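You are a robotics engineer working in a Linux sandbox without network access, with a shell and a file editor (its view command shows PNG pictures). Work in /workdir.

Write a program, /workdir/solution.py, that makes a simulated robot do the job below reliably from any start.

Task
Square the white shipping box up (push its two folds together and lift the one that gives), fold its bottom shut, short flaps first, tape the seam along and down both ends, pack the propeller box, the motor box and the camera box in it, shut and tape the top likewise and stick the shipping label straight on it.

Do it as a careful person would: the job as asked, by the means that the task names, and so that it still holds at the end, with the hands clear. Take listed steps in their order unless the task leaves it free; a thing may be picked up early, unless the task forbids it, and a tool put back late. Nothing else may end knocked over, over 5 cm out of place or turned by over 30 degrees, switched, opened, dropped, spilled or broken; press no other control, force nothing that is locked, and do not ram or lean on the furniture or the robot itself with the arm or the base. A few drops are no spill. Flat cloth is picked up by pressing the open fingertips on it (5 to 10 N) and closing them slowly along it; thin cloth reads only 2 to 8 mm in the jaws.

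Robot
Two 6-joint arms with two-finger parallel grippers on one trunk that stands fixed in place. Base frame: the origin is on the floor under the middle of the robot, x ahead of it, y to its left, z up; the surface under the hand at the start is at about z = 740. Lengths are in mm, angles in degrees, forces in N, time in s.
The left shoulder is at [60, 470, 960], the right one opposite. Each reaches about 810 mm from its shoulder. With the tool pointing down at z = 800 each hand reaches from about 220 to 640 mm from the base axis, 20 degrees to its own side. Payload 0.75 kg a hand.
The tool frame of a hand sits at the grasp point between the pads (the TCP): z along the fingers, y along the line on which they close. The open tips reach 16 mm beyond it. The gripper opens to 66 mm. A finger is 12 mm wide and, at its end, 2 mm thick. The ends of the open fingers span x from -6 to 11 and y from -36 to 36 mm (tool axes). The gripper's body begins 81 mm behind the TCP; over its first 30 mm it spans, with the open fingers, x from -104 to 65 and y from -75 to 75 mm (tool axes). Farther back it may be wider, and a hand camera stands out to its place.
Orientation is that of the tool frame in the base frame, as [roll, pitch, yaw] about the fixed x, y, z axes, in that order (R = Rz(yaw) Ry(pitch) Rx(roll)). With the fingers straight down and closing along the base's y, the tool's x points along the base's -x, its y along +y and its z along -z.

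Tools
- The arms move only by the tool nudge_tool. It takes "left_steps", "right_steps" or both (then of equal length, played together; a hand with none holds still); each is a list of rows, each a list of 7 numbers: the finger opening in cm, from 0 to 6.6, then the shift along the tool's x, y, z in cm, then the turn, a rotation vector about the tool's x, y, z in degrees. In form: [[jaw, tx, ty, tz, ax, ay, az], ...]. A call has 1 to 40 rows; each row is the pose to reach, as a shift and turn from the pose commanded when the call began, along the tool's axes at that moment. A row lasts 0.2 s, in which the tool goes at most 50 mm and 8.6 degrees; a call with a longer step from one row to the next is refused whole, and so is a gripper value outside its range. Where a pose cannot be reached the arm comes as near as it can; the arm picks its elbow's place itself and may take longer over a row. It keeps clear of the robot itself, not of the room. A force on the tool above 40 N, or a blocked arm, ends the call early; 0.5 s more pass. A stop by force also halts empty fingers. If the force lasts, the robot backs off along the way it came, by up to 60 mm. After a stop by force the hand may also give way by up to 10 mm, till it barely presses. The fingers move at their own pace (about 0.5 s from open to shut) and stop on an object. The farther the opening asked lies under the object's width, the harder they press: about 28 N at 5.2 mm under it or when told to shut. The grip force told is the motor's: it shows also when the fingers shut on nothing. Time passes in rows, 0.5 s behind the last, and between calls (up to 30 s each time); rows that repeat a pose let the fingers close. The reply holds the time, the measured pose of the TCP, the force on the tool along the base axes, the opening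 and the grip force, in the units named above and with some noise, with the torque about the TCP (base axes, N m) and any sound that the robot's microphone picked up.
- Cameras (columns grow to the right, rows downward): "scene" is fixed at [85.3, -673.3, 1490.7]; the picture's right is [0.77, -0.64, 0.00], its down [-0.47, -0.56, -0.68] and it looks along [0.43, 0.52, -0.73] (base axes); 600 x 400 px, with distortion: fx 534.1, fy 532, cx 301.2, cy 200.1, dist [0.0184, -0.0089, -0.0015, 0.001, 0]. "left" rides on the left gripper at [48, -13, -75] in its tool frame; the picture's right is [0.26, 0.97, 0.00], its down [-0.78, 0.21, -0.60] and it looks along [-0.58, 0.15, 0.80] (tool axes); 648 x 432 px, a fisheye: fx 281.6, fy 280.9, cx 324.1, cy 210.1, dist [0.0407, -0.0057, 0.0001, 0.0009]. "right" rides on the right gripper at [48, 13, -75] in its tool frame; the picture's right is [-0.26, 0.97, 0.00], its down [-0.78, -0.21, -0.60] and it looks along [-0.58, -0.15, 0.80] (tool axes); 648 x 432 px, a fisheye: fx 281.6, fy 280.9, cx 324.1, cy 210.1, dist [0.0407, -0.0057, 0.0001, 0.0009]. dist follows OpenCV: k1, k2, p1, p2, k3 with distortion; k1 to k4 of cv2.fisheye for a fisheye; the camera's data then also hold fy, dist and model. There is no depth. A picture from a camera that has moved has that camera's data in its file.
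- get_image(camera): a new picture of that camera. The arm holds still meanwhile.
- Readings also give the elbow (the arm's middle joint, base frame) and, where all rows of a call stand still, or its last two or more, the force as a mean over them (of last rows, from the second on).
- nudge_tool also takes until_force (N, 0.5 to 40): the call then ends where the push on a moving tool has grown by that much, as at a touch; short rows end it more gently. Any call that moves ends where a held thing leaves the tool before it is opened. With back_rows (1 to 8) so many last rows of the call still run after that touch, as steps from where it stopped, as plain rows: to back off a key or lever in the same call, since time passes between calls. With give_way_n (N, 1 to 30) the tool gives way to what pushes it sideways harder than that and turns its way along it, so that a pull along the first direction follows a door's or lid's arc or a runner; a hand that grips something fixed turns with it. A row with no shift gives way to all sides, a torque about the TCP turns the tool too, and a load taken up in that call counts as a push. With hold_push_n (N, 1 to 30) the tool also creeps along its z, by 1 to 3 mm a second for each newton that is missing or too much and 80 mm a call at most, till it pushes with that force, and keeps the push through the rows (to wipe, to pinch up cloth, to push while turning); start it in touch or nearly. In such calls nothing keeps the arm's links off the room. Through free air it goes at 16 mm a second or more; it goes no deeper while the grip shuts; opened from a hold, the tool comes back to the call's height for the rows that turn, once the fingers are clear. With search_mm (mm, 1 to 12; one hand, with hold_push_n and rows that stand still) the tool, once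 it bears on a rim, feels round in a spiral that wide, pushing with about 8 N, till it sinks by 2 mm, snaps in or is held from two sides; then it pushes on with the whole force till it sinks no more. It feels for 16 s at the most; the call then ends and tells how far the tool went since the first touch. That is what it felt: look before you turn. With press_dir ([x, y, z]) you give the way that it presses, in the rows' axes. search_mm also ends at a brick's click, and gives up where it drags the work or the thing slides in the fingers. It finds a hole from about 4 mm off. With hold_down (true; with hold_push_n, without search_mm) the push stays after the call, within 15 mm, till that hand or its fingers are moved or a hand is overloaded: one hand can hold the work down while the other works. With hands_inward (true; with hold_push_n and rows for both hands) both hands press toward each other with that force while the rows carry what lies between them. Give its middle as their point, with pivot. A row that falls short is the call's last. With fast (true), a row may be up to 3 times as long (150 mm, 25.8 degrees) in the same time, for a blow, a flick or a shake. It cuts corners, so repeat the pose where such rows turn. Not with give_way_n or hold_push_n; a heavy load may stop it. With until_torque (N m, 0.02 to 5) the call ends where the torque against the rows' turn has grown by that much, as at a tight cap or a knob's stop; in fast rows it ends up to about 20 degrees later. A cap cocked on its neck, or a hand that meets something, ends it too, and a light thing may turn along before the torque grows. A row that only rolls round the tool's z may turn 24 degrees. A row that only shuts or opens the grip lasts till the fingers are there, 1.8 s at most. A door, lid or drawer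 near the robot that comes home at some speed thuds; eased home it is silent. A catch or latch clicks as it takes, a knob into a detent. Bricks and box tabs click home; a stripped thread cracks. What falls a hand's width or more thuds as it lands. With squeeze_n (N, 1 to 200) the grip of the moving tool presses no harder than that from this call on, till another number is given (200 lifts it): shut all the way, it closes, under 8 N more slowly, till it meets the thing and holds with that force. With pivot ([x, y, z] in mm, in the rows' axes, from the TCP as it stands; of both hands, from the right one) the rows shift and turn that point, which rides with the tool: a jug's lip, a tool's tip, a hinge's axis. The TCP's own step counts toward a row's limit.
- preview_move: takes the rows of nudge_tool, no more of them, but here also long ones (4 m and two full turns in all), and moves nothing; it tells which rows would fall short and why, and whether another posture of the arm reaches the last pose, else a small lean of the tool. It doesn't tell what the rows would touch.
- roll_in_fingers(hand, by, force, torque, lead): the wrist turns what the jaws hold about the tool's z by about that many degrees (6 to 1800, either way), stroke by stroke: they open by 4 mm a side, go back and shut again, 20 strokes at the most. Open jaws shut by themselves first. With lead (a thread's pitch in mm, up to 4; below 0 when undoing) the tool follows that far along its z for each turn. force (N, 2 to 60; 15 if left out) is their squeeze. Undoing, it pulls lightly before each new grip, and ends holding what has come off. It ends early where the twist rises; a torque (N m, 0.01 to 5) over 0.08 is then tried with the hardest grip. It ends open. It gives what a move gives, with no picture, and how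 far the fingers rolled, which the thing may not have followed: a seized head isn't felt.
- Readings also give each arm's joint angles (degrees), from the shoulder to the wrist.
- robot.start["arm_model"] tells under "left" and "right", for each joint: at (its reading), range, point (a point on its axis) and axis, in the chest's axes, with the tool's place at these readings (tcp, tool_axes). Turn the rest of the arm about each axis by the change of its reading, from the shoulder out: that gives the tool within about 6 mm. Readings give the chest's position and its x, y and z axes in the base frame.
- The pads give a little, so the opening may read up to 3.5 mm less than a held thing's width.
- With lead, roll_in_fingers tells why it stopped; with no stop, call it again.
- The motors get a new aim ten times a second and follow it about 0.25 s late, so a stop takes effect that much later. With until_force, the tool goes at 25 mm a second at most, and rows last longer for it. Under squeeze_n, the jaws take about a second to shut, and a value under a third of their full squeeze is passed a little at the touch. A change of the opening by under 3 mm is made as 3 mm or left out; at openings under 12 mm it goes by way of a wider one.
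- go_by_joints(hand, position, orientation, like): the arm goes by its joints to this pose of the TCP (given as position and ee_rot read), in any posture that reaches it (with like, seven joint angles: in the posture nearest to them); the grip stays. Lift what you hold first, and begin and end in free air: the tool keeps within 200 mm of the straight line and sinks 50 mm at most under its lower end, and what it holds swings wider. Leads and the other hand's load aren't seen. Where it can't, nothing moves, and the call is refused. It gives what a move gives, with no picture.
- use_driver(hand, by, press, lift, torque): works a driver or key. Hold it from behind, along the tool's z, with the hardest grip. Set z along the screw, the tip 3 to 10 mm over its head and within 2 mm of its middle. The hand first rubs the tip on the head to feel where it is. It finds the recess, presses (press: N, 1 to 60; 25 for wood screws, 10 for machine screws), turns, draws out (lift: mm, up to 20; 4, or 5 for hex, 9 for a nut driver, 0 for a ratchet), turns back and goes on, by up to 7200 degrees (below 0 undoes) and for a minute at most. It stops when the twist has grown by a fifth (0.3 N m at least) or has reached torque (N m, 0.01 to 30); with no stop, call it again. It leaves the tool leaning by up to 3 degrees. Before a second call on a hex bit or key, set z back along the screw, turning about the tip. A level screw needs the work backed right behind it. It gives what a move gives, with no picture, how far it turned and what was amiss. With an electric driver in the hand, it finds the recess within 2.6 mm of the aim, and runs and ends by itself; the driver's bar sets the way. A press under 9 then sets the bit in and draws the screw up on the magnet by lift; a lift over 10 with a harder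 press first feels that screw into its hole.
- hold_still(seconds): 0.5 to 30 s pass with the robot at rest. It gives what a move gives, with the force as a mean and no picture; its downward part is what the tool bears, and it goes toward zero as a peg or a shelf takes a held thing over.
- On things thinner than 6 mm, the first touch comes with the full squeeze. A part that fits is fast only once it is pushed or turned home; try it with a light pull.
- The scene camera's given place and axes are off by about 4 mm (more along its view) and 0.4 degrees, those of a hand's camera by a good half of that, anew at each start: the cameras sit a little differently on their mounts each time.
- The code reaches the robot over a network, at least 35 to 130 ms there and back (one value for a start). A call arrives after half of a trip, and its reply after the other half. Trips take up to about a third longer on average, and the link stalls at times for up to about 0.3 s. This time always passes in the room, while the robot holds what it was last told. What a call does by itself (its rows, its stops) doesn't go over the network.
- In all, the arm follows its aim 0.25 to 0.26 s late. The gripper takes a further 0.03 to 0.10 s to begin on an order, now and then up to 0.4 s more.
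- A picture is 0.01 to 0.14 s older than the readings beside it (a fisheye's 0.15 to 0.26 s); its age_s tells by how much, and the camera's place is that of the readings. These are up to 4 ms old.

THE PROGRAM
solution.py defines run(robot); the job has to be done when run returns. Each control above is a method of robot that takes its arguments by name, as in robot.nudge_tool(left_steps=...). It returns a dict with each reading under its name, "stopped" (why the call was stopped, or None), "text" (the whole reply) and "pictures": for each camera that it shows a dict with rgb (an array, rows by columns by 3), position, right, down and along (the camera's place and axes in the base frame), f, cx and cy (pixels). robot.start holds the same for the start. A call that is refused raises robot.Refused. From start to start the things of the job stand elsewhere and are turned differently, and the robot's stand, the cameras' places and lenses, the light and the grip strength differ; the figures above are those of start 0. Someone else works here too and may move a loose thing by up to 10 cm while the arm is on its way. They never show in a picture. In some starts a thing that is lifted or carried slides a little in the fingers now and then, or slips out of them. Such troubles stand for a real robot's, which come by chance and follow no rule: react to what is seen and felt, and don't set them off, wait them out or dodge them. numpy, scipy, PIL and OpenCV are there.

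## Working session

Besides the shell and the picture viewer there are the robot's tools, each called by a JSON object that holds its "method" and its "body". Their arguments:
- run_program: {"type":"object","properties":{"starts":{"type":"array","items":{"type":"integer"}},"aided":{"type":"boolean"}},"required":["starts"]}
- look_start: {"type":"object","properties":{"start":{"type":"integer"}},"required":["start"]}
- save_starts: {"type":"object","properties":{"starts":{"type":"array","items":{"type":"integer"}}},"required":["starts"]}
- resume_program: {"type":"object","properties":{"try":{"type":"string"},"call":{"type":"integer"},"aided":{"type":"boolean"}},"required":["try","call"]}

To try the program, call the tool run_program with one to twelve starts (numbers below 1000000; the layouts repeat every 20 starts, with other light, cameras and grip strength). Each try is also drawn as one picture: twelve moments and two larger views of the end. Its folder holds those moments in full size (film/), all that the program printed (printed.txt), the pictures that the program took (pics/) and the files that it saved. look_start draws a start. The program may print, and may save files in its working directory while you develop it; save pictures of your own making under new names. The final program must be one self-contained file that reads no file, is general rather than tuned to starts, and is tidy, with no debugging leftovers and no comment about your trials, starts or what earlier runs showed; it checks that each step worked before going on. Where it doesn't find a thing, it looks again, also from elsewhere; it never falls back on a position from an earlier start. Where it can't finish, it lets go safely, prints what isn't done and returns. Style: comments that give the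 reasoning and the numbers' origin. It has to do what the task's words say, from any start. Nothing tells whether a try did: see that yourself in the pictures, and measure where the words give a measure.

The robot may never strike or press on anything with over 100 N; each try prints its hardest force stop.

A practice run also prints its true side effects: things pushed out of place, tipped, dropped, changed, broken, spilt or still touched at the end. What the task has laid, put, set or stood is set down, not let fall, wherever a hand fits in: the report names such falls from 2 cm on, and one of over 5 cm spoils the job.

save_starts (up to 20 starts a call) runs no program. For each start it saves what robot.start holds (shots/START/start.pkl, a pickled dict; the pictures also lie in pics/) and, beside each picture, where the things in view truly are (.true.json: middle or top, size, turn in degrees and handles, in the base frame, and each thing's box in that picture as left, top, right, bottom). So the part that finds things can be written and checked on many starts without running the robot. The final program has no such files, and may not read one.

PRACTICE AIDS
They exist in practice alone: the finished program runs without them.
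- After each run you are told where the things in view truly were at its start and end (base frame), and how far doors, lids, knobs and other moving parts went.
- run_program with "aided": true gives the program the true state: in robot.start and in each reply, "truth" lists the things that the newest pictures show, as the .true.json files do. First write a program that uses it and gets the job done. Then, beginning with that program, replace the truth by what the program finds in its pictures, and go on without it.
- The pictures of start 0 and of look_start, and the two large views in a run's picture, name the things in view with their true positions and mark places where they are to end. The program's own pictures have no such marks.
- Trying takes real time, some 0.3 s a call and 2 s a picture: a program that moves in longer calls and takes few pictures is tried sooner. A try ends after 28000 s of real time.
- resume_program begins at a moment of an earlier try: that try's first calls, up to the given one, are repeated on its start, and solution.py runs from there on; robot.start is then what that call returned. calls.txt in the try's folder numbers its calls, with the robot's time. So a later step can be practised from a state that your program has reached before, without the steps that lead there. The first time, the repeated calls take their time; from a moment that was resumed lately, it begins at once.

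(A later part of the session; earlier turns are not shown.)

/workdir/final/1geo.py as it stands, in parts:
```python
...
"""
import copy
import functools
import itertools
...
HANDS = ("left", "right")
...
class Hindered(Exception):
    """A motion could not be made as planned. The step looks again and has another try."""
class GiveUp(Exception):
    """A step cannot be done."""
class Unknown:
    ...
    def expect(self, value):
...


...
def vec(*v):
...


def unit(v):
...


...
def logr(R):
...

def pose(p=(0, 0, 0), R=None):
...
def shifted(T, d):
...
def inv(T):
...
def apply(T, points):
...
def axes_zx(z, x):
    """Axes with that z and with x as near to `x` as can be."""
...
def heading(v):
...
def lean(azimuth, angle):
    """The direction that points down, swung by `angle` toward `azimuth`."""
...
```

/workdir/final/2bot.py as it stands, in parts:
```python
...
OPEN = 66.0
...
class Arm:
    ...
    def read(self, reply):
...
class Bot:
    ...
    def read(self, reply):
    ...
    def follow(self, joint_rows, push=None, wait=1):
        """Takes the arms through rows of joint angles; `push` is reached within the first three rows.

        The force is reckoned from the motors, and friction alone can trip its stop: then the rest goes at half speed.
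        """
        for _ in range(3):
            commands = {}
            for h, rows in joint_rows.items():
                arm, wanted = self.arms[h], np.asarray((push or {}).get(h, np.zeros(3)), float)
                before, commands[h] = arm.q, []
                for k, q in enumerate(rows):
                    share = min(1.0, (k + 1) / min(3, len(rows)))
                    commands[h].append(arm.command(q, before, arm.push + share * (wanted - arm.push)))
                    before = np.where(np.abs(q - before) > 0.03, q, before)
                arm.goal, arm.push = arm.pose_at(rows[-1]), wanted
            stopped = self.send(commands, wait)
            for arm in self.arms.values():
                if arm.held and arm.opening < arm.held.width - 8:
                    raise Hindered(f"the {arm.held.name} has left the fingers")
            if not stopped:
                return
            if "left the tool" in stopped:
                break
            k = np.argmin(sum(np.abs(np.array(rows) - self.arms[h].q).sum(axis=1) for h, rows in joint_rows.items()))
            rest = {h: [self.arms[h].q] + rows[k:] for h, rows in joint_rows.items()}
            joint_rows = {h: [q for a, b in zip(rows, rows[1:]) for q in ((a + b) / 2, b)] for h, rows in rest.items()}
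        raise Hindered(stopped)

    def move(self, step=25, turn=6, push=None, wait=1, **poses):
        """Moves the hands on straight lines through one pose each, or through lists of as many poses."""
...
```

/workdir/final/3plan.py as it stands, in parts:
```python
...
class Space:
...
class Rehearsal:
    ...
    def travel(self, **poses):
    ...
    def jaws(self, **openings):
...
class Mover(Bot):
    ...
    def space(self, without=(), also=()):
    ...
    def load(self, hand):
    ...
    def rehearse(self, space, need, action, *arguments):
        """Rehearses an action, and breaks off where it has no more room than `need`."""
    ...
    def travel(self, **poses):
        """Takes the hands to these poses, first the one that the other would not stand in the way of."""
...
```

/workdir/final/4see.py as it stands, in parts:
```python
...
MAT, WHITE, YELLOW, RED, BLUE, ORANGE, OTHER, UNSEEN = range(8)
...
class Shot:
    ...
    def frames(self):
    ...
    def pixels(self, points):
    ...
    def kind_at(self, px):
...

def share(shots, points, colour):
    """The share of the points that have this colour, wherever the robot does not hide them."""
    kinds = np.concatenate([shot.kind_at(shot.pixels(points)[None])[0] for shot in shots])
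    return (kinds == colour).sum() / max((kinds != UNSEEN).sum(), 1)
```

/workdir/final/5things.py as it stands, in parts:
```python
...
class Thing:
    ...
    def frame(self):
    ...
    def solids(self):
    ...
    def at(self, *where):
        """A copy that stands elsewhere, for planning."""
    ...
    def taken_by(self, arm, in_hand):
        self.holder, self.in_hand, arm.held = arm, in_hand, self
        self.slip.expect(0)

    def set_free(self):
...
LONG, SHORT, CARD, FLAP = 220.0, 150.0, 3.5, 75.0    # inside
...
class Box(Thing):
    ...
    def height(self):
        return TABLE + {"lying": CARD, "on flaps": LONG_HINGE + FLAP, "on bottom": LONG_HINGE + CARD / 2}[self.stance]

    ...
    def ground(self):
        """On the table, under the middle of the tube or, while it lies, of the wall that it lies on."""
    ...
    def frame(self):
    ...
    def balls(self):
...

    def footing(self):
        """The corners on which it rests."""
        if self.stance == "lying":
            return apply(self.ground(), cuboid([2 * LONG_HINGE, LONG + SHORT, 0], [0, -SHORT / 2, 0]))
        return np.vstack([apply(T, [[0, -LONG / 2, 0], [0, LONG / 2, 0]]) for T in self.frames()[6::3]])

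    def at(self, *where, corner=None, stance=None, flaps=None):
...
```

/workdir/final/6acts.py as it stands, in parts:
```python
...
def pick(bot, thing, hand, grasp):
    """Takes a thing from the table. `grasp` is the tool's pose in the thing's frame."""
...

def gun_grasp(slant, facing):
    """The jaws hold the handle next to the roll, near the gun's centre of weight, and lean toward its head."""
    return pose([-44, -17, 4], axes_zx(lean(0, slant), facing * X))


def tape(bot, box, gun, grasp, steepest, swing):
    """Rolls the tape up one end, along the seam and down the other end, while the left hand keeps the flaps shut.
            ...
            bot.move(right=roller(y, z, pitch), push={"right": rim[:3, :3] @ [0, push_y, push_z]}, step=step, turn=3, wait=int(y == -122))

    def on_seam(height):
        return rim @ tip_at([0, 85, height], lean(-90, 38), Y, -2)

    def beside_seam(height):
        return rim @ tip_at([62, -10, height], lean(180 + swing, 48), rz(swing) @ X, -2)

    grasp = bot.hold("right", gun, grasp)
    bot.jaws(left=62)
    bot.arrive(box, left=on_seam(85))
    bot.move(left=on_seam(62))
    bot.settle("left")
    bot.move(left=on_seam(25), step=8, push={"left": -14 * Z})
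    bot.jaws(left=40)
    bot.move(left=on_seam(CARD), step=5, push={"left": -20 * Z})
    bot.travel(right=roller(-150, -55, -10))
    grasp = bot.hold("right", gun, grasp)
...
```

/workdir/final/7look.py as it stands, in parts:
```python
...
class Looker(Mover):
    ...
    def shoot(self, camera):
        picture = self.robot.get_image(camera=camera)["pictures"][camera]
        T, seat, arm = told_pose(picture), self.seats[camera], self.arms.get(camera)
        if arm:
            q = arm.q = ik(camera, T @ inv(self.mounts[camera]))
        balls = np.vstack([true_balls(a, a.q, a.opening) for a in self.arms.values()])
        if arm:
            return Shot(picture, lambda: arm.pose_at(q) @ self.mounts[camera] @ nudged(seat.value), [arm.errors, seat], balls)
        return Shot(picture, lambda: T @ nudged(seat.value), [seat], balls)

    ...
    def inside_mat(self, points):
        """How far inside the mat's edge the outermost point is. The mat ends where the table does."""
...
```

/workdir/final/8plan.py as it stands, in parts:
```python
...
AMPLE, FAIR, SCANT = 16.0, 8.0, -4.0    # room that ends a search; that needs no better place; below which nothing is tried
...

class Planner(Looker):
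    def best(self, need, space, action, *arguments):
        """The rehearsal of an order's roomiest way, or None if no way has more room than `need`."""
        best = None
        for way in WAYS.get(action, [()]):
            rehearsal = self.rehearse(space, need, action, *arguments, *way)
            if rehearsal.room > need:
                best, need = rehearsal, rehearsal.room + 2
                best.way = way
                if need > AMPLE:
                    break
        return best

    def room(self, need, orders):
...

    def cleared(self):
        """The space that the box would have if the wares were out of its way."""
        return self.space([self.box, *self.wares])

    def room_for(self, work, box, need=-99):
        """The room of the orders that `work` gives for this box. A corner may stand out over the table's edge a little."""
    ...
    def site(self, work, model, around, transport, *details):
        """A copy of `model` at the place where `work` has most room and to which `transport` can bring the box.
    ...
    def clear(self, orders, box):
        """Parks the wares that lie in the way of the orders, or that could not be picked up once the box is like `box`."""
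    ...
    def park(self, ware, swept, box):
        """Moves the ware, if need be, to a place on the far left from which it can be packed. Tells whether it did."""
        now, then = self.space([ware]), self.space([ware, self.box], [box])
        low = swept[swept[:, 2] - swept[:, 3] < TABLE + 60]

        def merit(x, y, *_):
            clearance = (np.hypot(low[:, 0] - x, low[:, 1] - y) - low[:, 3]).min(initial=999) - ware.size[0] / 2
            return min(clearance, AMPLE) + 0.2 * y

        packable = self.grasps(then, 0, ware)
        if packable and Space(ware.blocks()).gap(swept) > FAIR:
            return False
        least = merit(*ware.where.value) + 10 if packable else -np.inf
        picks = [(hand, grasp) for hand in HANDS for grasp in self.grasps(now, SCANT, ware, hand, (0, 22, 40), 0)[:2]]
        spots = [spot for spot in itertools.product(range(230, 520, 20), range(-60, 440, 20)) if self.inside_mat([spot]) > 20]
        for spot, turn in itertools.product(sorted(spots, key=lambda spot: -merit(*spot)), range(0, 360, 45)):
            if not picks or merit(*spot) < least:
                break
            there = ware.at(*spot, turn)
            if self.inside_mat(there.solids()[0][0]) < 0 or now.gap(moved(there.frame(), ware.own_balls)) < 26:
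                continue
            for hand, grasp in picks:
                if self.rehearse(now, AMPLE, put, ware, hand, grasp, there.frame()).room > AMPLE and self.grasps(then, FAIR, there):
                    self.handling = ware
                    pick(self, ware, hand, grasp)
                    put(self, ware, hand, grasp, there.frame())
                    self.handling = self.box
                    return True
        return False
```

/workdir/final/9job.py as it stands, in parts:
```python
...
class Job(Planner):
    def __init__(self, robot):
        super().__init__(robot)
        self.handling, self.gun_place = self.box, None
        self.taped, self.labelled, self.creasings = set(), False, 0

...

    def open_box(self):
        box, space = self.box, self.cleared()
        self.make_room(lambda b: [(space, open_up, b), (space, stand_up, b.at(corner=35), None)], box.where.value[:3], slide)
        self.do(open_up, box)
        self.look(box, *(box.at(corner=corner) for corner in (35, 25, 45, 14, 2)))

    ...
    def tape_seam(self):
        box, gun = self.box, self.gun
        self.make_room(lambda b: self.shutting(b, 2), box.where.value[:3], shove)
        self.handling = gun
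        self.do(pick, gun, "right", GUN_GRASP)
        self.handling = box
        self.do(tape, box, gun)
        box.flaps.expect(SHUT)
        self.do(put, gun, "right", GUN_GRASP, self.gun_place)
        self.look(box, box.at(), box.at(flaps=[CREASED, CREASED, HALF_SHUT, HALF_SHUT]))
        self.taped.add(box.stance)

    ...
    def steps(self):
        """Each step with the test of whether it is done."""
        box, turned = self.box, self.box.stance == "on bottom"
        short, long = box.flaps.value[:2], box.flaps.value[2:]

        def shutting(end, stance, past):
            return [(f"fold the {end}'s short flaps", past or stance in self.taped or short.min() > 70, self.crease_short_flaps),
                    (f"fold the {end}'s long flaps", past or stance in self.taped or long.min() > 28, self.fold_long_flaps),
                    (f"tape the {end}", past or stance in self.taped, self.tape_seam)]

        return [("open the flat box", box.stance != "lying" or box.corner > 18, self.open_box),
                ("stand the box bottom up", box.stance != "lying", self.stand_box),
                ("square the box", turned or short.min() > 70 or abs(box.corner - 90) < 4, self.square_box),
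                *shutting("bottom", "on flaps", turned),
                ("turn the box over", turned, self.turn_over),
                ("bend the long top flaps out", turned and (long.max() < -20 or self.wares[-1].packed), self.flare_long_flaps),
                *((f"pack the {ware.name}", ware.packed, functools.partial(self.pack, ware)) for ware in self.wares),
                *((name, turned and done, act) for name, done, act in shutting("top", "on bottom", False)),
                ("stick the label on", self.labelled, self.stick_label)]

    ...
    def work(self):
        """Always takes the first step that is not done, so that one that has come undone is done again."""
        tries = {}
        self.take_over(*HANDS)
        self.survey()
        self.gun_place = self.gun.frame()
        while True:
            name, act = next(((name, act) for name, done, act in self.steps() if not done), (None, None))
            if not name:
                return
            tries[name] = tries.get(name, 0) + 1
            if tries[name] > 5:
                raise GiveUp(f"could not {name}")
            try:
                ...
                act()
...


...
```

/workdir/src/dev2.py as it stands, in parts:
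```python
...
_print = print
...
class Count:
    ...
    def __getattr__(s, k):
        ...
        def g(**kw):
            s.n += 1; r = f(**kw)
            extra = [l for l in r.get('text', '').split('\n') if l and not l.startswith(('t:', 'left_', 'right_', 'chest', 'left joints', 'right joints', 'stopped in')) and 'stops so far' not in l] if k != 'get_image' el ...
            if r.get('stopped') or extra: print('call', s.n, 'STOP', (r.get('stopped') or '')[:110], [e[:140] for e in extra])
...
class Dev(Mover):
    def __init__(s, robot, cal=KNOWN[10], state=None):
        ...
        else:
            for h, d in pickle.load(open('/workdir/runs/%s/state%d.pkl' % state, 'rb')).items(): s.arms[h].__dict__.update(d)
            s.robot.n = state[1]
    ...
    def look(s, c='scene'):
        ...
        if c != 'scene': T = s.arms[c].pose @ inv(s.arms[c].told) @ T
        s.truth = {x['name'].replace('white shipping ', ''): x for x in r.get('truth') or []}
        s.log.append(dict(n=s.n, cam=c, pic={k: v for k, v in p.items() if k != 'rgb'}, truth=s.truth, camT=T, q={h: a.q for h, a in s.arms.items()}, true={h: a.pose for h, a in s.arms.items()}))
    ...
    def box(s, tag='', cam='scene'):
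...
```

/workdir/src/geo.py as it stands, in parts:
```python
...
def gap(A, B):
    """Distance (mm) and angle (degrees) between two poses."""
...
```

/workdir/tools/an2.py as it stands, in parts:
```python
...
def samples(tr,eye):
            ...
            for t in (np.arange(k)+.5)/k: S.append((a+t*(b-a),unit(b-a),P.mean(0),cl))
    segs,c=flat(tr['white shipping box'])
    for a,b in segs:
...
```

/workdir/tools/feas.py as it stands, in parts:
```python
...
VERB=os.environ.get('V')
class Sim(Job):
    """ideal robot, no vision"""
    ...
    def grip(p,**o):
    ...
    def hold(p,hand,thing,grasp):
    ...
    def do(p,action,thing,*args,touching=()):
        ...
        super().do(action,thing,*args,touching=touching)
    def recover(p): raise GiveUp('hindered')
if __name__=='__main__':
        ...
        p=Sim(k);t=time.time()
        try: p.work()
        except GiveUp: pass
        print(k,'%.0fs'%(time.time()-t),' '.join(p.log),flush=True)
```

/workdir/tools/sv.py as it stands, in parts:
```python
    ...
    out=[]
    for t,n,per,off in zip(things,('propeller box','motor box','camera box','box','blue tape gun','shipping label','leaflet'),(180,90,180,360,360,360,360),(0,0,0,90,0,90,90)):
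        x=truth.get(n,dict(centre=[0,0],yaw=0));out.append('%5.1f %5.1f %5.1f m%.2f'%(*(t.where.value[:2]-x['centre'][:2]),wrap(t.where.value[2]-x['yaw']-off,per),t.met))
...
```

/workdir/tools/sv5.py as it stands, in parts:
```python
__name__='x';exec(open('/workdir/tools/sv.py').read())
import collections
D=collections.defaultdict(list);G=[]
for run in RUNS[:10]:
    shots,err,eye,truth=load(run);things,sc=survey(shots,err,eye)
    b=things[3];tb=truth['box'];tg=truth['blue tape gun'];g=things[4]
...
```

```bash
cd /workdir; python3 - <<'E'
s=open('final/6acts.py').read()
s=s.replace('''def gun_grasp(slant, facing):
    """The jaws hold the handle next to the roll, near the gun's centre of weight, and lean toward its head."""
    return pose([-44, -17, 4], axes_zx(lean(0, slant), facing * X))


def tape(bot, box, gun, grasp, steepest, swing):''','''# The jaws hold the handle next to the roll, near the gun's centre of weight. To reach both ends of the box they have
# to lean toward its head; the plain grasp serves only to move the gun about.
GUN_GRASP, PLAIN_GUN_GRASP = pose([-44, -17, 4], axes_zx(lean(0, 35), X)), pose([-40, -17, 4], axes_zx(-Z, -X))


def tape(bot, box, gun, steepest, swing):''')
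s=s.replace('grasp = bot.hold("right", gun, grasp)\n    bot.jaws(left=62)','grasp = bot.hold("right", gun, GUN_GRASP)\n    bot.jaws(left=62)')
open('final/6acts.py','w').write(s)
s=open('final/9job.py').read()
s=s.replace('''    def open_box(self):''','''    def gun_room(self, gun):
        return self.rehearse(self.space([self.gun]), SCANT, pick, gun, "right", GUN_GRASP).room

    def gun_spot(self):
        """The place farthest to the right at which the gun can be taken for taping."""
        for y, x, turn in itertools.product(range(-700, -400, 20), range(400, 600, 20), (10, 0, 20, 30)):
            there = self.gun.at(x, y, turn)
            if self.inside_mat(np.vstack([corners for corners, _ in there.solids()])) > 0 and self.gun_room(there) > AMPLE:
                return there
        return self.gun.at()

    def gun_ready(self):
        in_the_way = self.box.stance == "lying" and self.gun.where.value[1] > self.gun_spot().where.value[1] + 60
        return len(self.taped) == 2 or not in_the_way and self.gun_room(self.gun) > FAIR

    def move_gun(self, there):
        self.handling = self.gun
        self.do(pick, self.gun, "right", PLAIN_GUN_GRASP)
        self.do(put, self.gun, "right", PLAIN_GUN_GRASP, there.frame())

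    def open_box(self):''')
s=s.replace('''        return [("open the flat box"''','''        return [("lay the tape gun ready", self.gun_ready(), lambda: self.move_gun(self.gun_spot())),
                ("open the flat box"''')
s=s.replace('''                ("stick the label on", self.labelled, self.stick_label)]''','''                ("stick the label on", self.labelled, self.stick_label),
                ("put the tape gun back", self.gun_is_home(), lambda: self.move_gun(self.gun_home))]''')
s=s.replace('''    def move_gun(self''','''    def gun_is_home(self):
        far, turned = gap(self.gun.frame(), self.gun_home.frame())
        return far < 25 and turned < 12

    def move_gun(self''')
s=s.replace("self.gun_place = self.gun.frame()","self.gun_home = self.gun.at()").replace("self.handling, self.gun_place = self.box, None","self.handling, self.gun_home = self.box, None")
s=s.replace('''        self.handling = gun
        self.do(pick, gun, "right", GUN_GRASP)''','''        self.handling, place = gun, gun.frame()
        self.do(pick, gun, "right", GUN_GRASP)''').replace("GUN_GRASP, self.gun_place)","GUN_GRASP, place)")
open('final/9job.py','w').write(s)
E
(V=1 timeout 570 python3 tools/feas.py 21 22 23 25 26 28 > /tmp/f1.txt &  V=1 timeout 570 python3 tools/feas.py 31 34 36 38 20 27 > /tmp/f2.txt; wait); cat /tmp/f1.txt /tmp/f2.txt | cut -c1-220
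```

```text
   park propeller box True [335. 129. -83.] [270. 280.   0.] 0s
   park motor box True [253.  25. -79.] [410. 280.  -0.] 0s
   slide 14: 14 l body #6 @2 | 14 l bodygap @2 | 15 l label f #10 @6 /8 (0, (24, -90), (0, 1)) [ 342. -147.   29.    2.] [ 409. -153.   15.    2.]
While trying to pack the camera box: no room to pick up the camera box.
21 23s . . park:p park:m slide:14 . . carry:25 carry:21 . . . . . . carry:40 . . .
   park propeller box True [375.  84. -83.] [470. 340. 180.] 1s
   park motor box True [252.  98. -87.] [270. 340.   0.] 0s
   open_up -7: -7 sweep body @12 | 20 l table @12 | 28 l label #4 @12 /22 () [ 321. -124.   -4.    2.]
While trying to open the flat box: no room to open up the shipping box.
22 10s . . park:p park:m open_:-7
   park propeller box True [361.  82. -74.] [410. 340.   0.] 0s
   park camera box True [258. 277. -62.] [250. 320.   0.] 0s
   slide 13: 13 l label #10 @5 | 14 l label f #10 @6 | 27 l q2=59 @6 /8 (0, (24, -90), (0, 1)) [ 303. -138.    4.    3.] [ 381. -209.   13.    3.]
   open_up 10: 10 l q2=65 @3 | 11 l q5=12 @10 | 16 l label f #4 @11 /22 () [ 381. -209.   13.    3.]
   park motor box True [231. 116. -82.] [330. 260.  -0.] 0s
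   stand_up 7: 7 r stretch @19 | 9 r body #4 @3 | 9 r bodygap @3 /19 (1,) [ 381. -209.   13.   35.] [333. -60.  10.  45.]
   tape 10: 10 r q5=11 @14 | 12 l stretch @44 | 17 r body #25 @35 /44 (55, 0) [ 362. -102.   57.   90.]
   shove 6: 6 r body #6 @1 | 6 r bodygap @1 | 10 l label f #9 @9 /10 (0, 50, -45) [ 362. -102.   57.   90.] [ 404. -135.   72.   90.]
   stick 15: 15 r stretch @1 | 31 l q5=18 @7 | 32 l bodygap @11 /28 (-30,) [ 404. -135.   72.   90.]
23 168s . . park:p park:c slide:13 . park:m stand:7 carry:22 carry:21 . . . . . . carry:16 . . . . carry:19 . . . . . shove:6 . . . .
   slide 14: 14 sweep leaflet @9 | 16 l label f #10 @2 | 19 l label #10 @5 /11 (0, (36, -90), (0, 1)) [355. -43. -14.   2.] [ 389. -100.   13.    2.]
   stand_up 14: 14 r body #4 @3 | 14 r bodygap @3 | 15 sweep leaflet @13 /16 (1,) [ 389. -100.   13.   35.] [333. -87.  10.  45.]
   park camera box True [293. 176.   3.] [430. 420.  45.] 0s
   crease 8: 8 l stretch @11 | 19 l bodygap @7 | 24 l body #15 @7 /11 ((2, 12),) [ 339. -115.   64.   90.]
   tape 8: 10 r q5=11 @15 | 12 r body #38 @34 | 12 r bodygap @34 /42 (45, 0) [ 339. -115.   64.   90.]
25 114s . . slide:14 . . carry:25 carry:26 . . . . . . carry:33 . park:c . . . carry:20 creas:8 . . . . shove:21 . . . .
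   park propeller box True [343.  56. -88.] [270. 280.   0.] 0s
   park motor box True [505. -33. -50.] [410. 280.   0.] 0s
   park camera box True [242.  70.  24.] [510. 280.  -0.] 0s
   stand_up 15: 15 r bodygap @3 | 17 r body #4 @3 | 26 r stretch @19 /19 (1,) [ 393. -198.   14.   35.] [333. -87.  10.  45.]
   flip 15: 15 l label #6 @27 | 20 r bodygap @1 | 21 r q6=161 @27 /27 (50, -45) [360. -45.  48.  90.] [340. -91.  80.  90.]
   carry 16: 16 sweep body @8 | 22 sweep label @8 | 27 sweep label f @8 /11 ((-20, 0),) [340. -91.  80.  90.] [333. -18.  39.  90.]
   tape 11: 11 r q5=12 @13 | 20 l q5=15 @17 | 28 mate @16 /43 (55, 25) [378. -78.  53.  90.]
26 81s . . park:p park:m slide:18 . park:c . carry:20 carry:21 . . . . . . carry:16 . . . . carry:28 . . . . . . . . .
   open_up -86: -86 l stretch @3 | -52 l q2=85 @11 | -0 l label #7 @22 /22 () [ 492. -123.  -32.    2.]
While trying to open the flat box: no room to open up the shipping box.
28 7s . . open_:-86
   park propeller box True [472. 112.  -1.] [370. 380.   0.] 0s
   stand_up 15: 15 r stretch @16 | 27 r bodygap @3 | 58 r q5=102 @16 /16 (1,) [439. -72.  -3.  35.] [360. -87.   1.  45.]
   tape 13: 13 r q5=12 @14 | 26 l q5=17 @17 | 28 mate @16 /43 (55, 25) [411. -43.  55.  90.]
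   stick 9: 9 r stretch @1 | 34 mate @1 | 48 r q2=52 @1 /28 (-30,) [411. -43.  55.  90.]
31 42s . . park:p slide:30 . . carry:19 carry:18 . . . . . . carry:49 . . . . carry:51 . . . . . . . . .
   park propeller box True [443. 190. -86.] [430. 380.   0.] 0s
   stand_up 15: 15 r stretch @16 | 26 r body #4 @3 | 26 r bodygap @3 /16 (1,) [ 432. -108.  -10.   35.] [360. -87.   1.  45.]
   park motor box True [371. 144. -12.] [410. 300.   0.] 0s
   crease 15: 15 l stretch @11 | 40 r stretch @1 | 46 mate @6 /11 ((2, 12),) [387. -93.  56.  90.]
   tape 13: 16 r q5=13 @14 | 27 l q5=17 @17 | 28 mate @16 /43 (55, 25) [387. -93.  56.  90.]
34 39s . . park:p slide:25 . . carry:19 park:m carry:28 . . . . . . carry:49 . . . . carry:19 . . . . . . . . .
   park motor box True [362.  54. -63.] [230. 280.  90.] 0s
   park camera box True [241.  90.  64.] [430. 280.  90.] 0s
   slide 12: 12 l label #10 @6 | 14 l label f #10 @6 | 28 sweep leaflet @6 /8 (45, (24, -90), (0, 1)) [ 266. -129.    6.    2.] [ 404. -152.    6.    2.]
   open_up 12: 12 l label #4 @10 | 20 l table @12 | 31 l label f #4 @8 /22 () [ 404. -152.    6.    2.]
   stand_up 11: 11 r bodygap @3 | 15 sweep leaflet @13 | 16 r body #4 @3 /16 (1,) [ 404. -152.    6.   35.] [333. -87.  10.  45.]
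   stow 14: 14 l stretch @1 | 41 l q2=54 @6 | 57 l q5=102 @1 /11 () [360. -18.  57.  90.]
   tape 10: 10 r q5=11 @13 | 10 r leaflet #24 @5 | 14 l q5=13 @17 /44 (55, 0) [379. -56.  53.  90.]
   peel -26: -26 l q4=-177 @4 | 40 l table @4 | 105 r q5=86 @1 /8 () [535.  68. -14.]
While trying to stick the label on: no room to peel the label.
36 63s . . park:m park:c slide:12 . . carry:25 carry:21 . . . . . . . . . . carry:17 . . . . . peel:-26
   park propeller box True [340. -42.  22.] [270. 280.  -0.] 0s
   open_up -40: -40 sweep body @12 | -35 l q2=80 @6 | -16 r body #4 @3 /22 () [ 329. -226.  -17.    2.]
While trying to open the flat box: no room to open up the shipping box.
38 5s park:p open_:-40
   park propeller box True [373.  53.  86.] [270. 280.   0.] 0s
   open_up 11: 11 l label f #4 @12 | 14 l q2=63 @3 | 17 l label #6 @22 /22 () [ 402. -175.    0.    2.]
   stand_up 11: 11 r body #4 @3 | 11 r bodygap @3 | 13 sweep leaflet @14 /17 (1,) [ 402. -175.    0.   35.] [333. -87.  10.  45.]
   carry -8: -8 sweep camera  @10 | 25 l stretch @1 | 50 sweep body @10 /13 ((0, 0),) [333. -87.  10.  45.] [333. -87.  10.  90.]
While trying to square the box: no room to carry the shipping box.
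20 10s . . park:p slide:19 . . carry:-8
   slide 15: 15 l motor b #4 @4 | 29 l label #10 @3 | 44 sweep camera  @5 /7 (-85, (24, -90), (0, 1)) [ 454. -160.   -4.    2.] [ 427. -160.    5.    2.]
   open_up -9: -9 l camera  #16 @12 | 14 l motor b #0 @12 | 19 l q2=62 @3 /22 () [ 427. -160.    5.    2.]
While trying to open the flat box: no room to open up the shipping box.
27 1s . . slide:15 open_:-9
```

```bash
cd /workdir; ls runs | tail -30; ls runs/056* runs/056*/pics | head -60; cat tools/mont.py | head -30; cat tools/pr.sh
```

```text
048_start10
049_start10
050_start10
051_start10
052_start10
053_start10
054_start10
055_start10
056_start10
057_start20
057_start21
057_start22
057_start23
057_start24
057_start25
057_start26
057_start27
057_start28
057_start29
057_start30
057_start31
058_start32
058_start33
058_start34
058_start35
058_start36
058_start37
058_start38
058_start39
059_start10
runs/056_start10:
calls.txt
film
film.png
log.pkl
out.txt
pics
printed.txt
solution.py
state495.pkl

runs/056_start10/pics:
527_scene.json
527_scene.png
533_scene.json
533_scene.png
534_scene.json
534_scene.png
536_scene.json
536_scene.png
537_scene.json
537_scene.png
539_scene.json
539_scene.png
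540_scene.json
540_scene.png
542_scene.json
542_scene.png
543_scene.json
543_scene.png
545_scene.json
545_scene.png
546_scene.json
546_scene.png
548_scene.json
548_scene.png
549_scene.json
549_scene.png
551_scene.json
551_scene.png
552_scene.json
552_scene.png
554_scene.json
554_scene.png
555_scene.json
555_scene.png
557_scene.json
557_scene.png
558_scene.json
558_scene.png
560_scene.json
560_scene.png
561_scene.json
561_scene.png
563_scene.json
563_scene.png
564_scene.json
564_scene.png
566_scene.json
566_scene.png
import sys
from PIL import Image, ImageDraw
# usage: mont.py out cols scale file[:x0,y0,x1,y1][@r] ...
out,cols,sc=sys.argv[1],int(sys.argv[2]),float(sys.argv[3])
ims=[]
for a in sys.argv[4:]:
    rot=a.endswith('@r');a=a[:-2] if rot else a
    f,_,c=a.partition(':');im=Image.open(f).convert('RGB')
    if c: im=im.crop(tuple(map(int,c.split(','))))
    if rot: im=im.rotate(180)
    im=im.resize((int(im.width*sc),int(im.height*sc)),Image.LANCZOS)
    ImageDraw.Draw(im).text((3,3),f.split('/')[-1],fill=(255,255,0));ims.append(im)
w=max(i.width for i in ims);h=max(i.height for i in ims)
W=Image.new('RGB',(w*cols,h*((len(ims)+cols-1)//cols)))
for k,i in enumerate(ims): W.paste(i,((k%cols)*w,(k//cols)*h))
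W.save(out)
#!/bin/bash
# latest run's print, compact
R=$(ls -d /workdir/runs/*_start* | tail -1); cut -c1-${1:-230} $R/out.txt
```

```bash
cd /workdir; P=runs/056_start10/pics; python3 tools/mont.py v/m.png 2 1.3 $P/566_scene.png $(ls runs/055_start10/pics/*scene.png | tail -1); ls runs/055_start10/pics | tail -8; ls runs/054_start10/pics | grep -v scene | grep png
```

```text
680_scene.json
680_scene.png
682_right.json
682_right.png
683_left.json
683_left.png
684_scene.json
684_scene.png
578_left.png
582_left.png
584_left.png
586_left.png
589_left.png
592_left.png
595_left.png
598_left.png
```

View /workdir/v/m.png

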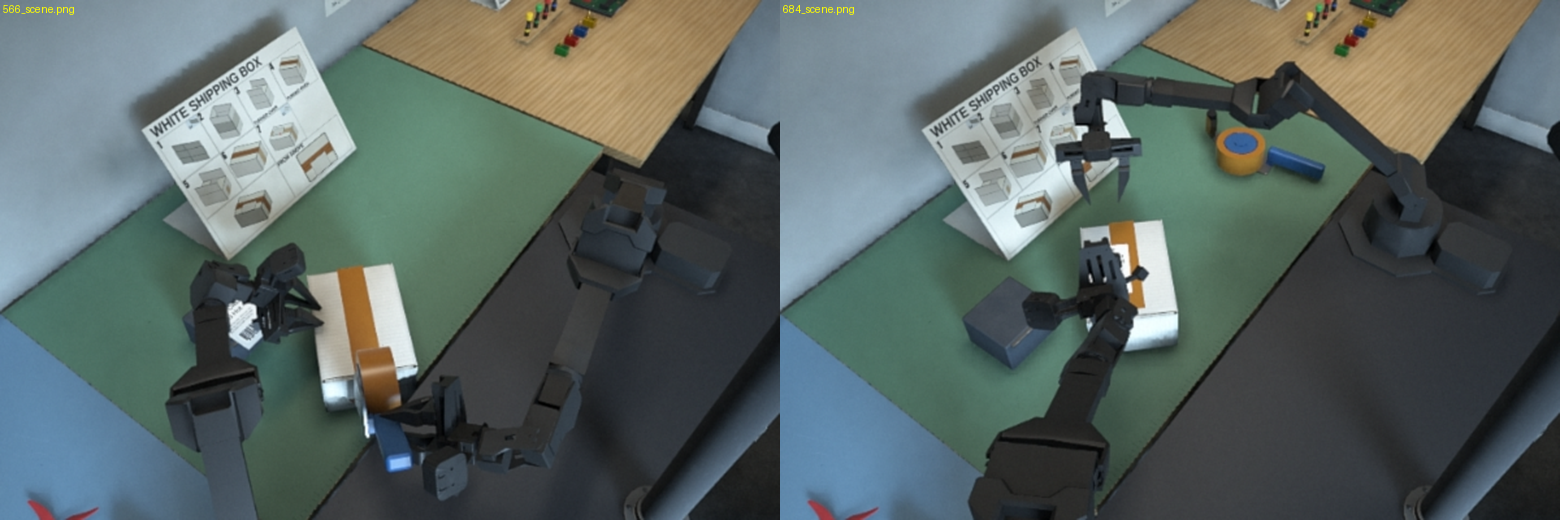

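```bash
cd /workdir; cat > final/9job.py <<'E'


# ---------------------------------------------------------------------------------------------------------------
# The job

CREASED, HALF_SHUT, SHUT, FLARED = 86.0, 45.0, 90.0, -32.0    # where flaps rest after each treatment
SQUARING_PLACE, WORK_PLACE = vec(360, -60, 10), vec(360, -45, 48)    # near these, both arms reach the box best
TRIES = 5


class Job(Planner):
    def __init__(self, robot):
        super().__init__(robot)
        self.outcomes, self.gun_home, self.taped, self.labelled = [], None, set(), False

    def change_box(self, outcomes, action, *arguments):
        """Does something to the box, and looks which of the possible outcomes has come about. Gives the pictures."""
        self.handling, self.outcomes = self.box, [*outcomes, self.box.at()]
        self.do(action, self.box, *arguments)
        return self.look_at_box()

    def look_at_box(self):
        outcomes, self.outcomes = self.outcomes, []
        return self.look(self.box, *outcomes)

    def make_room(self, work, around, transport, *details):
        """Sees to it that `work`, a function of the box that gives orders, has room: moves the box, parks the wares."""
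        box = self.box
        for _ in range(3):
            room = self.room_for(work, box)
            there = room < FAIR and self.site(work, box, around, transport, *details)
            if not there or self.room_for(work, there) < room + 3:
                break
            self.clear([(self.cleared(), transport, box, there, *details), *work(there)], there)
            self.change_box([there], transport, there, *details)
        self.clear(work(box), box)

    def gun_room(self, gun):
        return self.rehearse(self.space([self.gun]), SCANT, pick, gun, "right", GUN_GRASP).room

    def gun_spot(self):
        """The place farthest to the right at which the gun can be taken for taping."""
        for y, x, turn in itertools.product(range(-700, -400, 20), range(400, 600, 20), (10, 0, 20, 30)):
            there = self.gun.at(x, y, turn)
            if self.inside_mat(np.vstack([corners for corners, _ in there.solids()])) > 0 and self.gun_room(there) > AMPLE:
                return there
        return self.gun.at()

    def gun_is_ready(self):
        in_the_way = self.box.stance == "lying" and self.gun.where.value[1] > self.gun_spot().where.value[1] + 60
        return len(self.taped) == 2 or not in_the_way and self.gun_room(self.gun) > 0

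    def gun_is_home(self):
        far, turned = gap(self.gun.frame(), self.gun_home.frame())
        return far < 25 and turned < 12

    def move_gun(self, there):
        self.take(self.gun, "right", PLAIN_GUN_GRASP)
        self.lay(self.gun, there.frame())
        self.look(self.gun)

    def open_box(self):
        box, space = self.box, self.cleared()
        self.make_room(lambda b: [(space, open_up, b), (space, stand_up, b.at(corner=35), None)], box.where.value[:3], slide)
        self.change_box([box.at(corner=corner) for corner in (35, 25, 45, 14)], open_up)

    def stand_box(self):
        box, space = self.box, self.cleared()
        self.make_room(lambda b: [(space, stand_up, b, None)], box.where.value[:3], slide)

        def work(b):
            return [(space, carry, b, b.at(corner=90), 137)]

        there = self.site(work, box.at(corner=box.corner + 10, stance="on flaps"), SQUARING_PLACE, stand_up)
        if not there:
            raise Hindered("no room to stand the box up")
        self.clear([(space, stand_up, box, there), *work(there)], there)
        self.change_box([there, there.at(corner=box.corner), box.at(corner=2)], stand_up, there)

    def square_box(self):
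        # Bent corners spring back by 47 degrees.
        box, space, bend = self.box, self.cleared(), 90 + 47 * np.sign(90 - self.box.corner)
        self.make_room(lambda b: [(space, carry, b, b.at(corner=90), bend)], SQUARING_PLACE, carry, None)
        self.change_box([box.at(corner=90), box.at(corner=80)], carry, box.at(corner=90), bend)

    def shutting(self, box, first=0):
        """The orders that shut the box's upper end, from the `first` on, and the one that gets it away afterwards."""
        space, shut = self.cleared(), box.at(flaps=SHUT)
        return [(space, crease, box, 26), (space, fold, box), (space, tape, box, self.gun),
                (space, flip, shut, None) if box.stance == "on flaps" else (space, shove, shut, None)][first:]

    def crease_short_flaps(self):
        box = self.box
        self.make_room(self.shutting, WORK_PLACE, carry, None)
        self.change_box([box.at(flaps=[*short, *box.flaps.value[2:]]) for short in itertools.product((CREASED, 20), repeat=2)], crease, 26)

    def fold_long_flaps(self):
        box = self.box
        self.make_room(lambda b: self.shutting(b, 1), box.where.value[:3], shove)
        self.change_box([box.at(flaps=[CREASED, CREASED, *long]) for long in itertools.product((HALF_SHUT, 8), repeat=2)], fold)

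    def tape_seam(self):
        box, gun, place = self.box, self.gun, self.gun.frame()
        self.make_room(lambda b: self.shutting(b, 2), box.where.value[:3], shove)
        self.take(gun, "right", GUN_GRASP)
        self.outcomes = [box.at(flaps=SHUT), box.at()]
        self.do(tape, box, gun)
        box.flaps.expect(SHUT)
        self.lay(gun, place)
        shots = self.look_at_box()
        if min(share(shots, points, ORANGE, outward) for points, outward in box.tape_track()) > 0.85:
            self.taped.add(box.stance)

    def turn_over(self):
        box, space = self.box, self.cleared()
        self.make_room(lambda b: self.shutting(b, 3), box.where.value[:3], shove)
        there = self.site(lambda b: [(space, carry, b, None, None)], box.at(stance="on bottom", flaps=0), WORK_PLACE, flip)
        if not there:
            raise Hindered("no room to turn the box over")
        self.clear([(space, flip, box, there)], there)
        self.change_box([there], flip, there)

    def packing(self, box):
        space = self.cleared()
        return [(space, flare, box)] * bool(box.flaps.value[2:].max() > -20) + [(space, stow, box, ware) for ware in self.wares if not ware.packed]

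    def flare_long_flaps(self):
        box = self.box
        self.make_room(self.packing, WORK_PLACE, carry, None)
        self.change_box([box.at(flaps=[0, 0, *long]) for long in itertools.product((FLARED, -10), repeat=2)], flare)

    def pack(self, ware):
        self.make_room(self.packing, WORK_PLACE, carry, None)
        grasps = self.grasps(self.space([ware]), SCANT, ware)
        if not grasps:
            raise Hindered(f"no room to pick up the {ware.name}")
        self.take(ware, "left", grasps[0])
        self.do(stow, self.box, ware)
        if not self.note_if_packed(ware, [self.shoot("left")]):
            raise Hindered(f"the {ware.name} is not to be seen in the box")
        self.look_at_box()

    def note_if_packed(self, ware, shots):
        """The smallest ware covers 8 percent of the box's floor."""
        ware.packed = share(shots, self.box.floor_points(), ware.shapes[0][1]) > 0.03
        if ware.packed:
            self.things.remove(ware)
        return ware.packed

    def stick_label(self):
        box, label, space = self.box, self.label, self.cleared()
        if not label.holder:
            free = [box, label, self.feeder, *self.wares]
            self.skew = next((skew for skew in (-30, -15, 0, -45) if self.best(FAIR, self.space(free), peel, label, skew)), -30)
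            self.make_room(lambda b: [(self.space(free, [b]), peel, label, self.skew), (space, stick, b, label, self.skew)], box.where.value[:3], shove)
            self.handling = label
            self.do(peel, label, self.skew, touching=[self.feeder])
        shots = self.change_box([], stick, label, self.skew)
        # The label hides the tape on its side of the seam.
        self.labelled = share(shots, apply(box.rim(), [(x, y, CARD) for x in (4, 10) for y in range(-40, 41, 10)]), ORANGE) < 0.2
        if self.labelled:
            self.things.remove(label)

    def steps(self):
        """Each step with the test of whether it is done."""
        box, turned = self.box, self.box.stance == "on bottom"
        short, long = box.flaps.value[:2], box.flaps.value[2:]

        def shutting(end, stance, past):
            return [(f"fold the {end}'s short flaps", past or stance in self.taped or short.min() > 70, self.crease_short_flaps),
                    (f"fold the {end}'s long flaps", past or stance in self.taped or long.min() > 28, self.fold_long_flaps),
                    (f"tape the {end}", past or stance in self.taped, self.tape_seam)]

        return [("lay the tape gun ready", self.gun_is_ready(), lambda: self.move_gun(self.gun_spot())),
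                ("open the flat box", box.stance != "lying" or box.corner > 18, self.open_box),
                ("stand the box bottom up", box.stance != "lying", self.stand_box),
                ("square the box", turned or short.min() > 70 or abs(box.corner - 90) < 4, self.square_box),
                *shutting("bottom", "on flaps", turned),
                ("turn the box over", turned, self.turn_over),
                ("bend the long top flaps out", turned and (long.max() < -20 or self.wares[-1].packed), self.flare_long_flaps),
                *((f"pack the {ware.name}", ware.packed, functools.partial(self.pack, ware)) for ware in self.wares),
                *((name, turned and done, act) for name, done, act in shutting("top", "on bottom", False)),
                ("stick the label on", self.labelled, self.stick_label),
                ("put the tape gun back", self.gun_is_home(), lambda: self.move_gun(self.gun_home))]

    def let_go(self):
        """Draws both hands back from whatever they touch, and puts back what they hold."""
        for arm in self.arms.values():
            if arm.held and arm.opening < arm.held.width - 8:
                arm.held.set_free()
        self.grip(**{h: min(OPEN, arm.opening + 12) for h, arm in self.arms.items() if not arm.held})
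        for h, arm in self.arms.items():
            arm.goal = arm.pose
            if self.space().gap(self.balls(h)) < 10:
                away = shifted(arm.goal, 60 * unit(Z - 0.5 * arm.goal[:3, 2]))
                if self.rehearse(Space(self.fixed), SCANT, lambda bot: bot.travel(**{h: away})).room > SCANT:
                    self.move(**{h: away}, step=6)
        if self.handling.holder and self.handling is not self.label:
            self.lay(self.handling, self.handling.at().frame())

    def recover(self):
        """After a hindrance: lets go, and looks where the box and the thing that was being handled now are."""
        self.let_go()
        thing, shots = self.handling, self.look_at_box()
        if thing in self.wares and self.box.stance == "on bottom" and self.note_if_packed(thing, shots):
            return
        if thing is not self.box and not thing.holder:
            self.look(thing)

    def attempt(self, name, act):
        self.handling = self.box
        for action in (act, self.recover, self.recover):
            try:
                return action()
            except Hindered as why:
                print(f"While trying to {name}: {why}.")
        raise GiveUp(f"could not {name}")

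    def work(self):
        """Always takes the first step that is not done, so that one that has come undone is done again."""
        tries = collections.Counter()
        while True:
            name, act = next(((name, act) for name, done, act in self.steps() if not done), (None, None))
            if not name:
                return
            tries[name] += 1
            if tries[name] > TRIES:
                raise GiveUp(f"could not {name}")
            self.attempt(name, act)

    def run(self):
        try:
            self.take_over(*HANDS)
            self.survey()
            self.gun_home = self.gun.at()
            self.work()
            print("The box is packed, taped and labelled.")
        except (GiveUp, Hindered) as why:
            undone = [name for name, done, _ in self.steps() if not done] if self.gun_home else ["everything"]
            print(f"Giving up: {why}. Not done: {'; '.join(undone)}.")
            with contextlib.suppress(Hindered):
                self.let_go()
        with contextlib.suppress(Hindered):
            self.travel(**REST)


def run(robot):
    Job(robot).run()
E
python3 - <<'E'
s=open('final/1geo.py').read()
s=s.replace("import copy\n","import collections\nimport contextlib\nimport copy\n");open('final/1geo.py','w').write(s)
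s=open('final/4see.py').read()
a=s.index('def share(')
s=s[:a]+'''def share(shots, points, colour, outward=None):
    """The share of the points that have this colour, wherever the robot does not hide them.

    Points on a face with the normal `outward` count only in the shots that face it.
    """
    facing = [shot for shot in shots if outward is None or unit(shot.frames()[0][:3, 3] - points.mean(axis=0)) @ outward > 0.3]
    kinds = np.concatenate([shot.kind_at(shot.pixels(points)[None])[0] for shot in facing] + [[UNSEEN]])
    return (kinds == colour).sum() / max((kinds != UNSEEN).sum(), 1)
'''
open('final/4see.py','w').write(s)
s=open('final/5things.py').read()
s=s.replace('''    def footing(self):''','''    def floor_points(self):
        """Points inside the upright box, level with the tops of the wares."""
        return apply(self.ground(), [(x, y, 36) for x in range(-70, 71, 7) for y in range(-105, 106, 7)])

    def tape_track(self):
        """Points that the tape has to cover on the seam and on each end, with the normals there."""
        rim = self.rim()
        seam = apply(rim, [(x, y, CARD) for x in (-9, 9) for y in range(-104, 105, 8)]), rim[:3, 2]
        return [seam] + [(apply(rim, [(x, side * (LONG / 2 + CARD), z) for x in (-9, 9) for z in range(-40, -9, 5)]), side * rim[:3, 1]) for side in (1, -1)]

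    def footing(self):''')
s=s.replace('''        self.holder, self.in_hand, arm.held = arm, in_hand, self
''','''        self.holder, self.in_hand, arm.held = arm, in_hand, self
''')
open('final/5things.py','w').write(s)
s=open('final/8plan.py').read()
s=s.replace('''    def cleared(self):''','''    def take(self, thing, hand, grasp):
        self.handling = thing
        self.do(pick, thing, hand, grasp)

    def lay(self, thing, place):
        self.do(put, thing, thing.holder.hand, inv(thing.in_hand), place)
        self.handling = self.box

    def cleared(self):''')
s=s.replace('''                    self.handling = ware
                    pick(self, ware, hand, grasp)
                    put(self, ware, hand, grasp, there.frame())
                    self.handling = self.box
''','''                    self.take(ware, hand, grasp)
                    self.lay(ware, there.frame())
''')
s=s.replace('''class Planner(Looker):
''','''class Planner(Looker):
    def __init__(self, robot):
        super().__init__(robot)
        self.handling = self.box

''')
open('final/8plan.py','w').write(s)
s=open('final/2bot.py').read()
s=s.replace('''            if "left the tool" in stopped:
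                break
''','')
open('final/2bot.py','w').write(s)
s=open('tools/feas.py').read()
s=s.replace("        try: p.work()\n","        try: p.survey();p.gun_home=p.gun.at();p.work()\n")
s=s.replace("    def recover(p)","""    def note_if_packed(p,ware,shots): ware.packed=True;p.things.remove(ware);return True
    def recover(p)""")
s=s.replace("class Sim(Job)","share=lambda shots,points,colour,outward=None: 0 if outward is None else 1\nclass Sim(Job)")
open('tools/feas.py','w').write(s)
E
cat > src/dev.py <<'E'


# ---- development only
import pickle, time, traceback
np.set_printoptions(precision=1, suppress=True, linewidth=220)
_out = open('out.txt', 'w'); _print = print
def log(*a): _print(*a, file=_out, flush=True)
def print(*a): _print(*a); log('PRINT', *a)
RESUME = None
TRUE = {'shipping box': 'white shipping box', 'tape gun': 'blue tape gun'}
class Count:
    def __init__(s, r): s.r = r; s.start = r.start; s.n = 0; s.Refused = r.Refused; s.truth = {}; s.heard = []; s.t = 0
    def __getattr__(s, k):
        f = getattr(s.r, k)
        def g(**kw):
            s.n += 1
            try: r = f(**kw)
            except s.Refused as e: log('  call', s.n, k, 'REFUSED', str(e)[:150]); raise
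            s.t = r.get('t', s.t)
            if k == 'get_image':
                for x in r.get('truth') or []: s.truth[x['name']] = dict(x, n=s.n)
                return r
            extra = [l for l in r.get('text', '').split('\n') if l and not l.startswith(('t:', 'left_', 'right_', 'chest', 'left joints', 'right joints', 'stopped in')) and 'stops so far' not in l]
            s.heard += ['%d:%s' % (s.n, l[7:30]) for l in extra if l.startswith('heard')]; extra = [l for l in extra if not l.startswith('heard')]
            if r.get('stopped') or extra: log('  call', s.n, 'STOP', (r.get('stopped') or '')[:100], [e[:120] for e in extra])
            return r
        return g
class Pick(pickle.Pickler):
    def persistent_id(s, o):
        if isinstance(o, Count): return 'robot'
        if isinstance(o, type) and globals().get(o.__name__) is o: return o.__name__
class Unpick(pickle.Unpickler):
    def persistent_load(s, k): return None if k == 'robot' else globals()[k]
_share = share
def share(shots, points, colour, outward=None):
    v = _share(shots, points, colour, outward)
    if colour != MAT or v > 0.01: log('    share', colour, len(points), '%.2f' % v)
    return v
class Dev(Job):
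    def n(s): return s.robot.n
    def shoot(s, camera):
        shot = super().shoot(camera); shot.n = s.n(); shot.camera = camera
        s.__dict__.setdefault('cams', {})[s.n()] = (camera, shot.frames()[0]); return shot
    def tell(s, thing):
        tr = s.robot.truth; fresh = lambda k: tr[k] if k in tr and tr[k]['n'] > s.n() - 4 else None
        if thing is s.box:
            a = ' '.join(''.join(w[0] for w in k.replace('white shipping ', '').split()[1:3]).upper() + '=%.0f' % v['now'] for k, v in sorted(tr.items()) if 'now' in v and fresh(k))
            t = fresh('white shipping box'); off = ''
            if t:
                W = [T @ [CARD / 2, 0, 0, 1] for T in thing.frames()[6::3]]
                d = min((w[:3] - t['centre'] for w in W), key=np.linalg.norm); off = 'off %s yaw %s tilt %s' % (d, t.get('yaw'), t.get('tilt'))
            return '%s %s fl %s met %.2f | %s %s' % (thing.stance, thing.where.value, thing.flaps.value.round(), thing.met, off, a)
        t = fresh(next((k for k in tr if thing.name in k and (thing.name != 'label' or k.endswith('label'))), ''))
        T = thing.frame()
        return '%s %s %.1f met %.2f | %s' % (thing.name, T[:3, 3], heading(T[:, 0]), thing.met, 'off %s yaw %s tilt %s' % (T[:3, 3] - t['centre'], t.get('yaw'), t.get('tilt')) if t else '')
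    def look(s, thing, *g):
        shots = super().look(thing, *g); thing.met = max([x.met for x in g] or [-1])
        log('  ', s.n(), 'look', s.tell(thing), ['%.2f' % x.met for x in g]); s.dump(); return shots
    def arrive(s, thing, **poses):
        super().arrive(thing, **poses)
        if thing is not s.box: log('  ', s.n(), 'arrive', s.tell(thing))
    def hold(s, hand, thing, grasp):
        r = super().hold(hand, thing, grasp); D = inv(grasp) @ r
        log('  ', s.n(), 'hold', s.tell(thing), 'grasp moved', D[:3, 3], logr(D[:3, :3]), 'gap', s.arms[hand].opening); return r
    def do(s, action, thing, *args, touching=()):
        b = s.best(-200, s.space([thing, *touching]), action, thing, *args); n = s.n()
        log(' ', n, action.__name__, thing.name[:6], 'room %.0f' % b.room, b.way, *[a.where.value for a in args if isinstance(a, Box)])
        try: super().do(action, thing, *args, touching=touching)
        finally:
            if s.robot.heard: log('    heard', ' '.join(s.robot.heard)); s.robot.heard = []
    def dump(s): pickle.dump(s.__dict__.get('cams'), open('cams.pkl', 'wb'))
    def attempt(s, name, act):
        with open('state%d.pkl' % s.n(), 'wb') as f: Pick(f).dump(s.__dict__)
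        log('STEP', s.n(), name, 't=%.0f cpu=%.0f' % (s.robot.t, time.process_time()))
        if name == STOP_AT: raise SystemExit
        return super().attempt(name, act)
    def take_over(s, *hands):
        if not (RESUME and s.n() == RESUME[1]): super().take_over(*hands)
    def survey(s):
        if RESUME: return
        super().survey()
        for t in s.things[:6]: log('  survey', t.name, t.where.value, '%.2f' % t.met)
        for h in HANDS: log('  err', h, s.arms[h].errors.value)
STOP_AT = None
def run(robot):
    job = Dev(Count(robot))
    if RESUME:
        d = Unpick(open('/workdir/runs/%s/state%d.pkl' % RESUME, 'rb')).load(); d['robot'] = job.robot; job.__dict__.update(d); job.robot.n = RESUME[1]
        home = job.gun_home; work = job.work
        def resumed(): job.gun_home = home; work()
        job.work = resumed
    try: job.run()
    except SystemExit: pass
    except Exception: log(traceback.format_exc())
    job.dump(); log('END', job.n(), 't=%.0f cpu=%.0f' % (job.robot.t, time.process_time()))
E
timeout 300 python3 tools/feas.py 30 36; ./b.sh final/*.py src/dev.py
```

```text
30 45s . . pick:2 . park:p . . park:m slide:29 . . carry:25 pick:8 . park:c carry:21 . . . . . . carry:28 . . . . . . . carry:33 . . . . . . . . .
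36 59s . . . . park:m pick:3 . park:c slide:12 . . carry:25 carry:21 . . . . . . . pick:3 . . . . . carry:17 . . . . . shove:10 . . . .
built 2200
```

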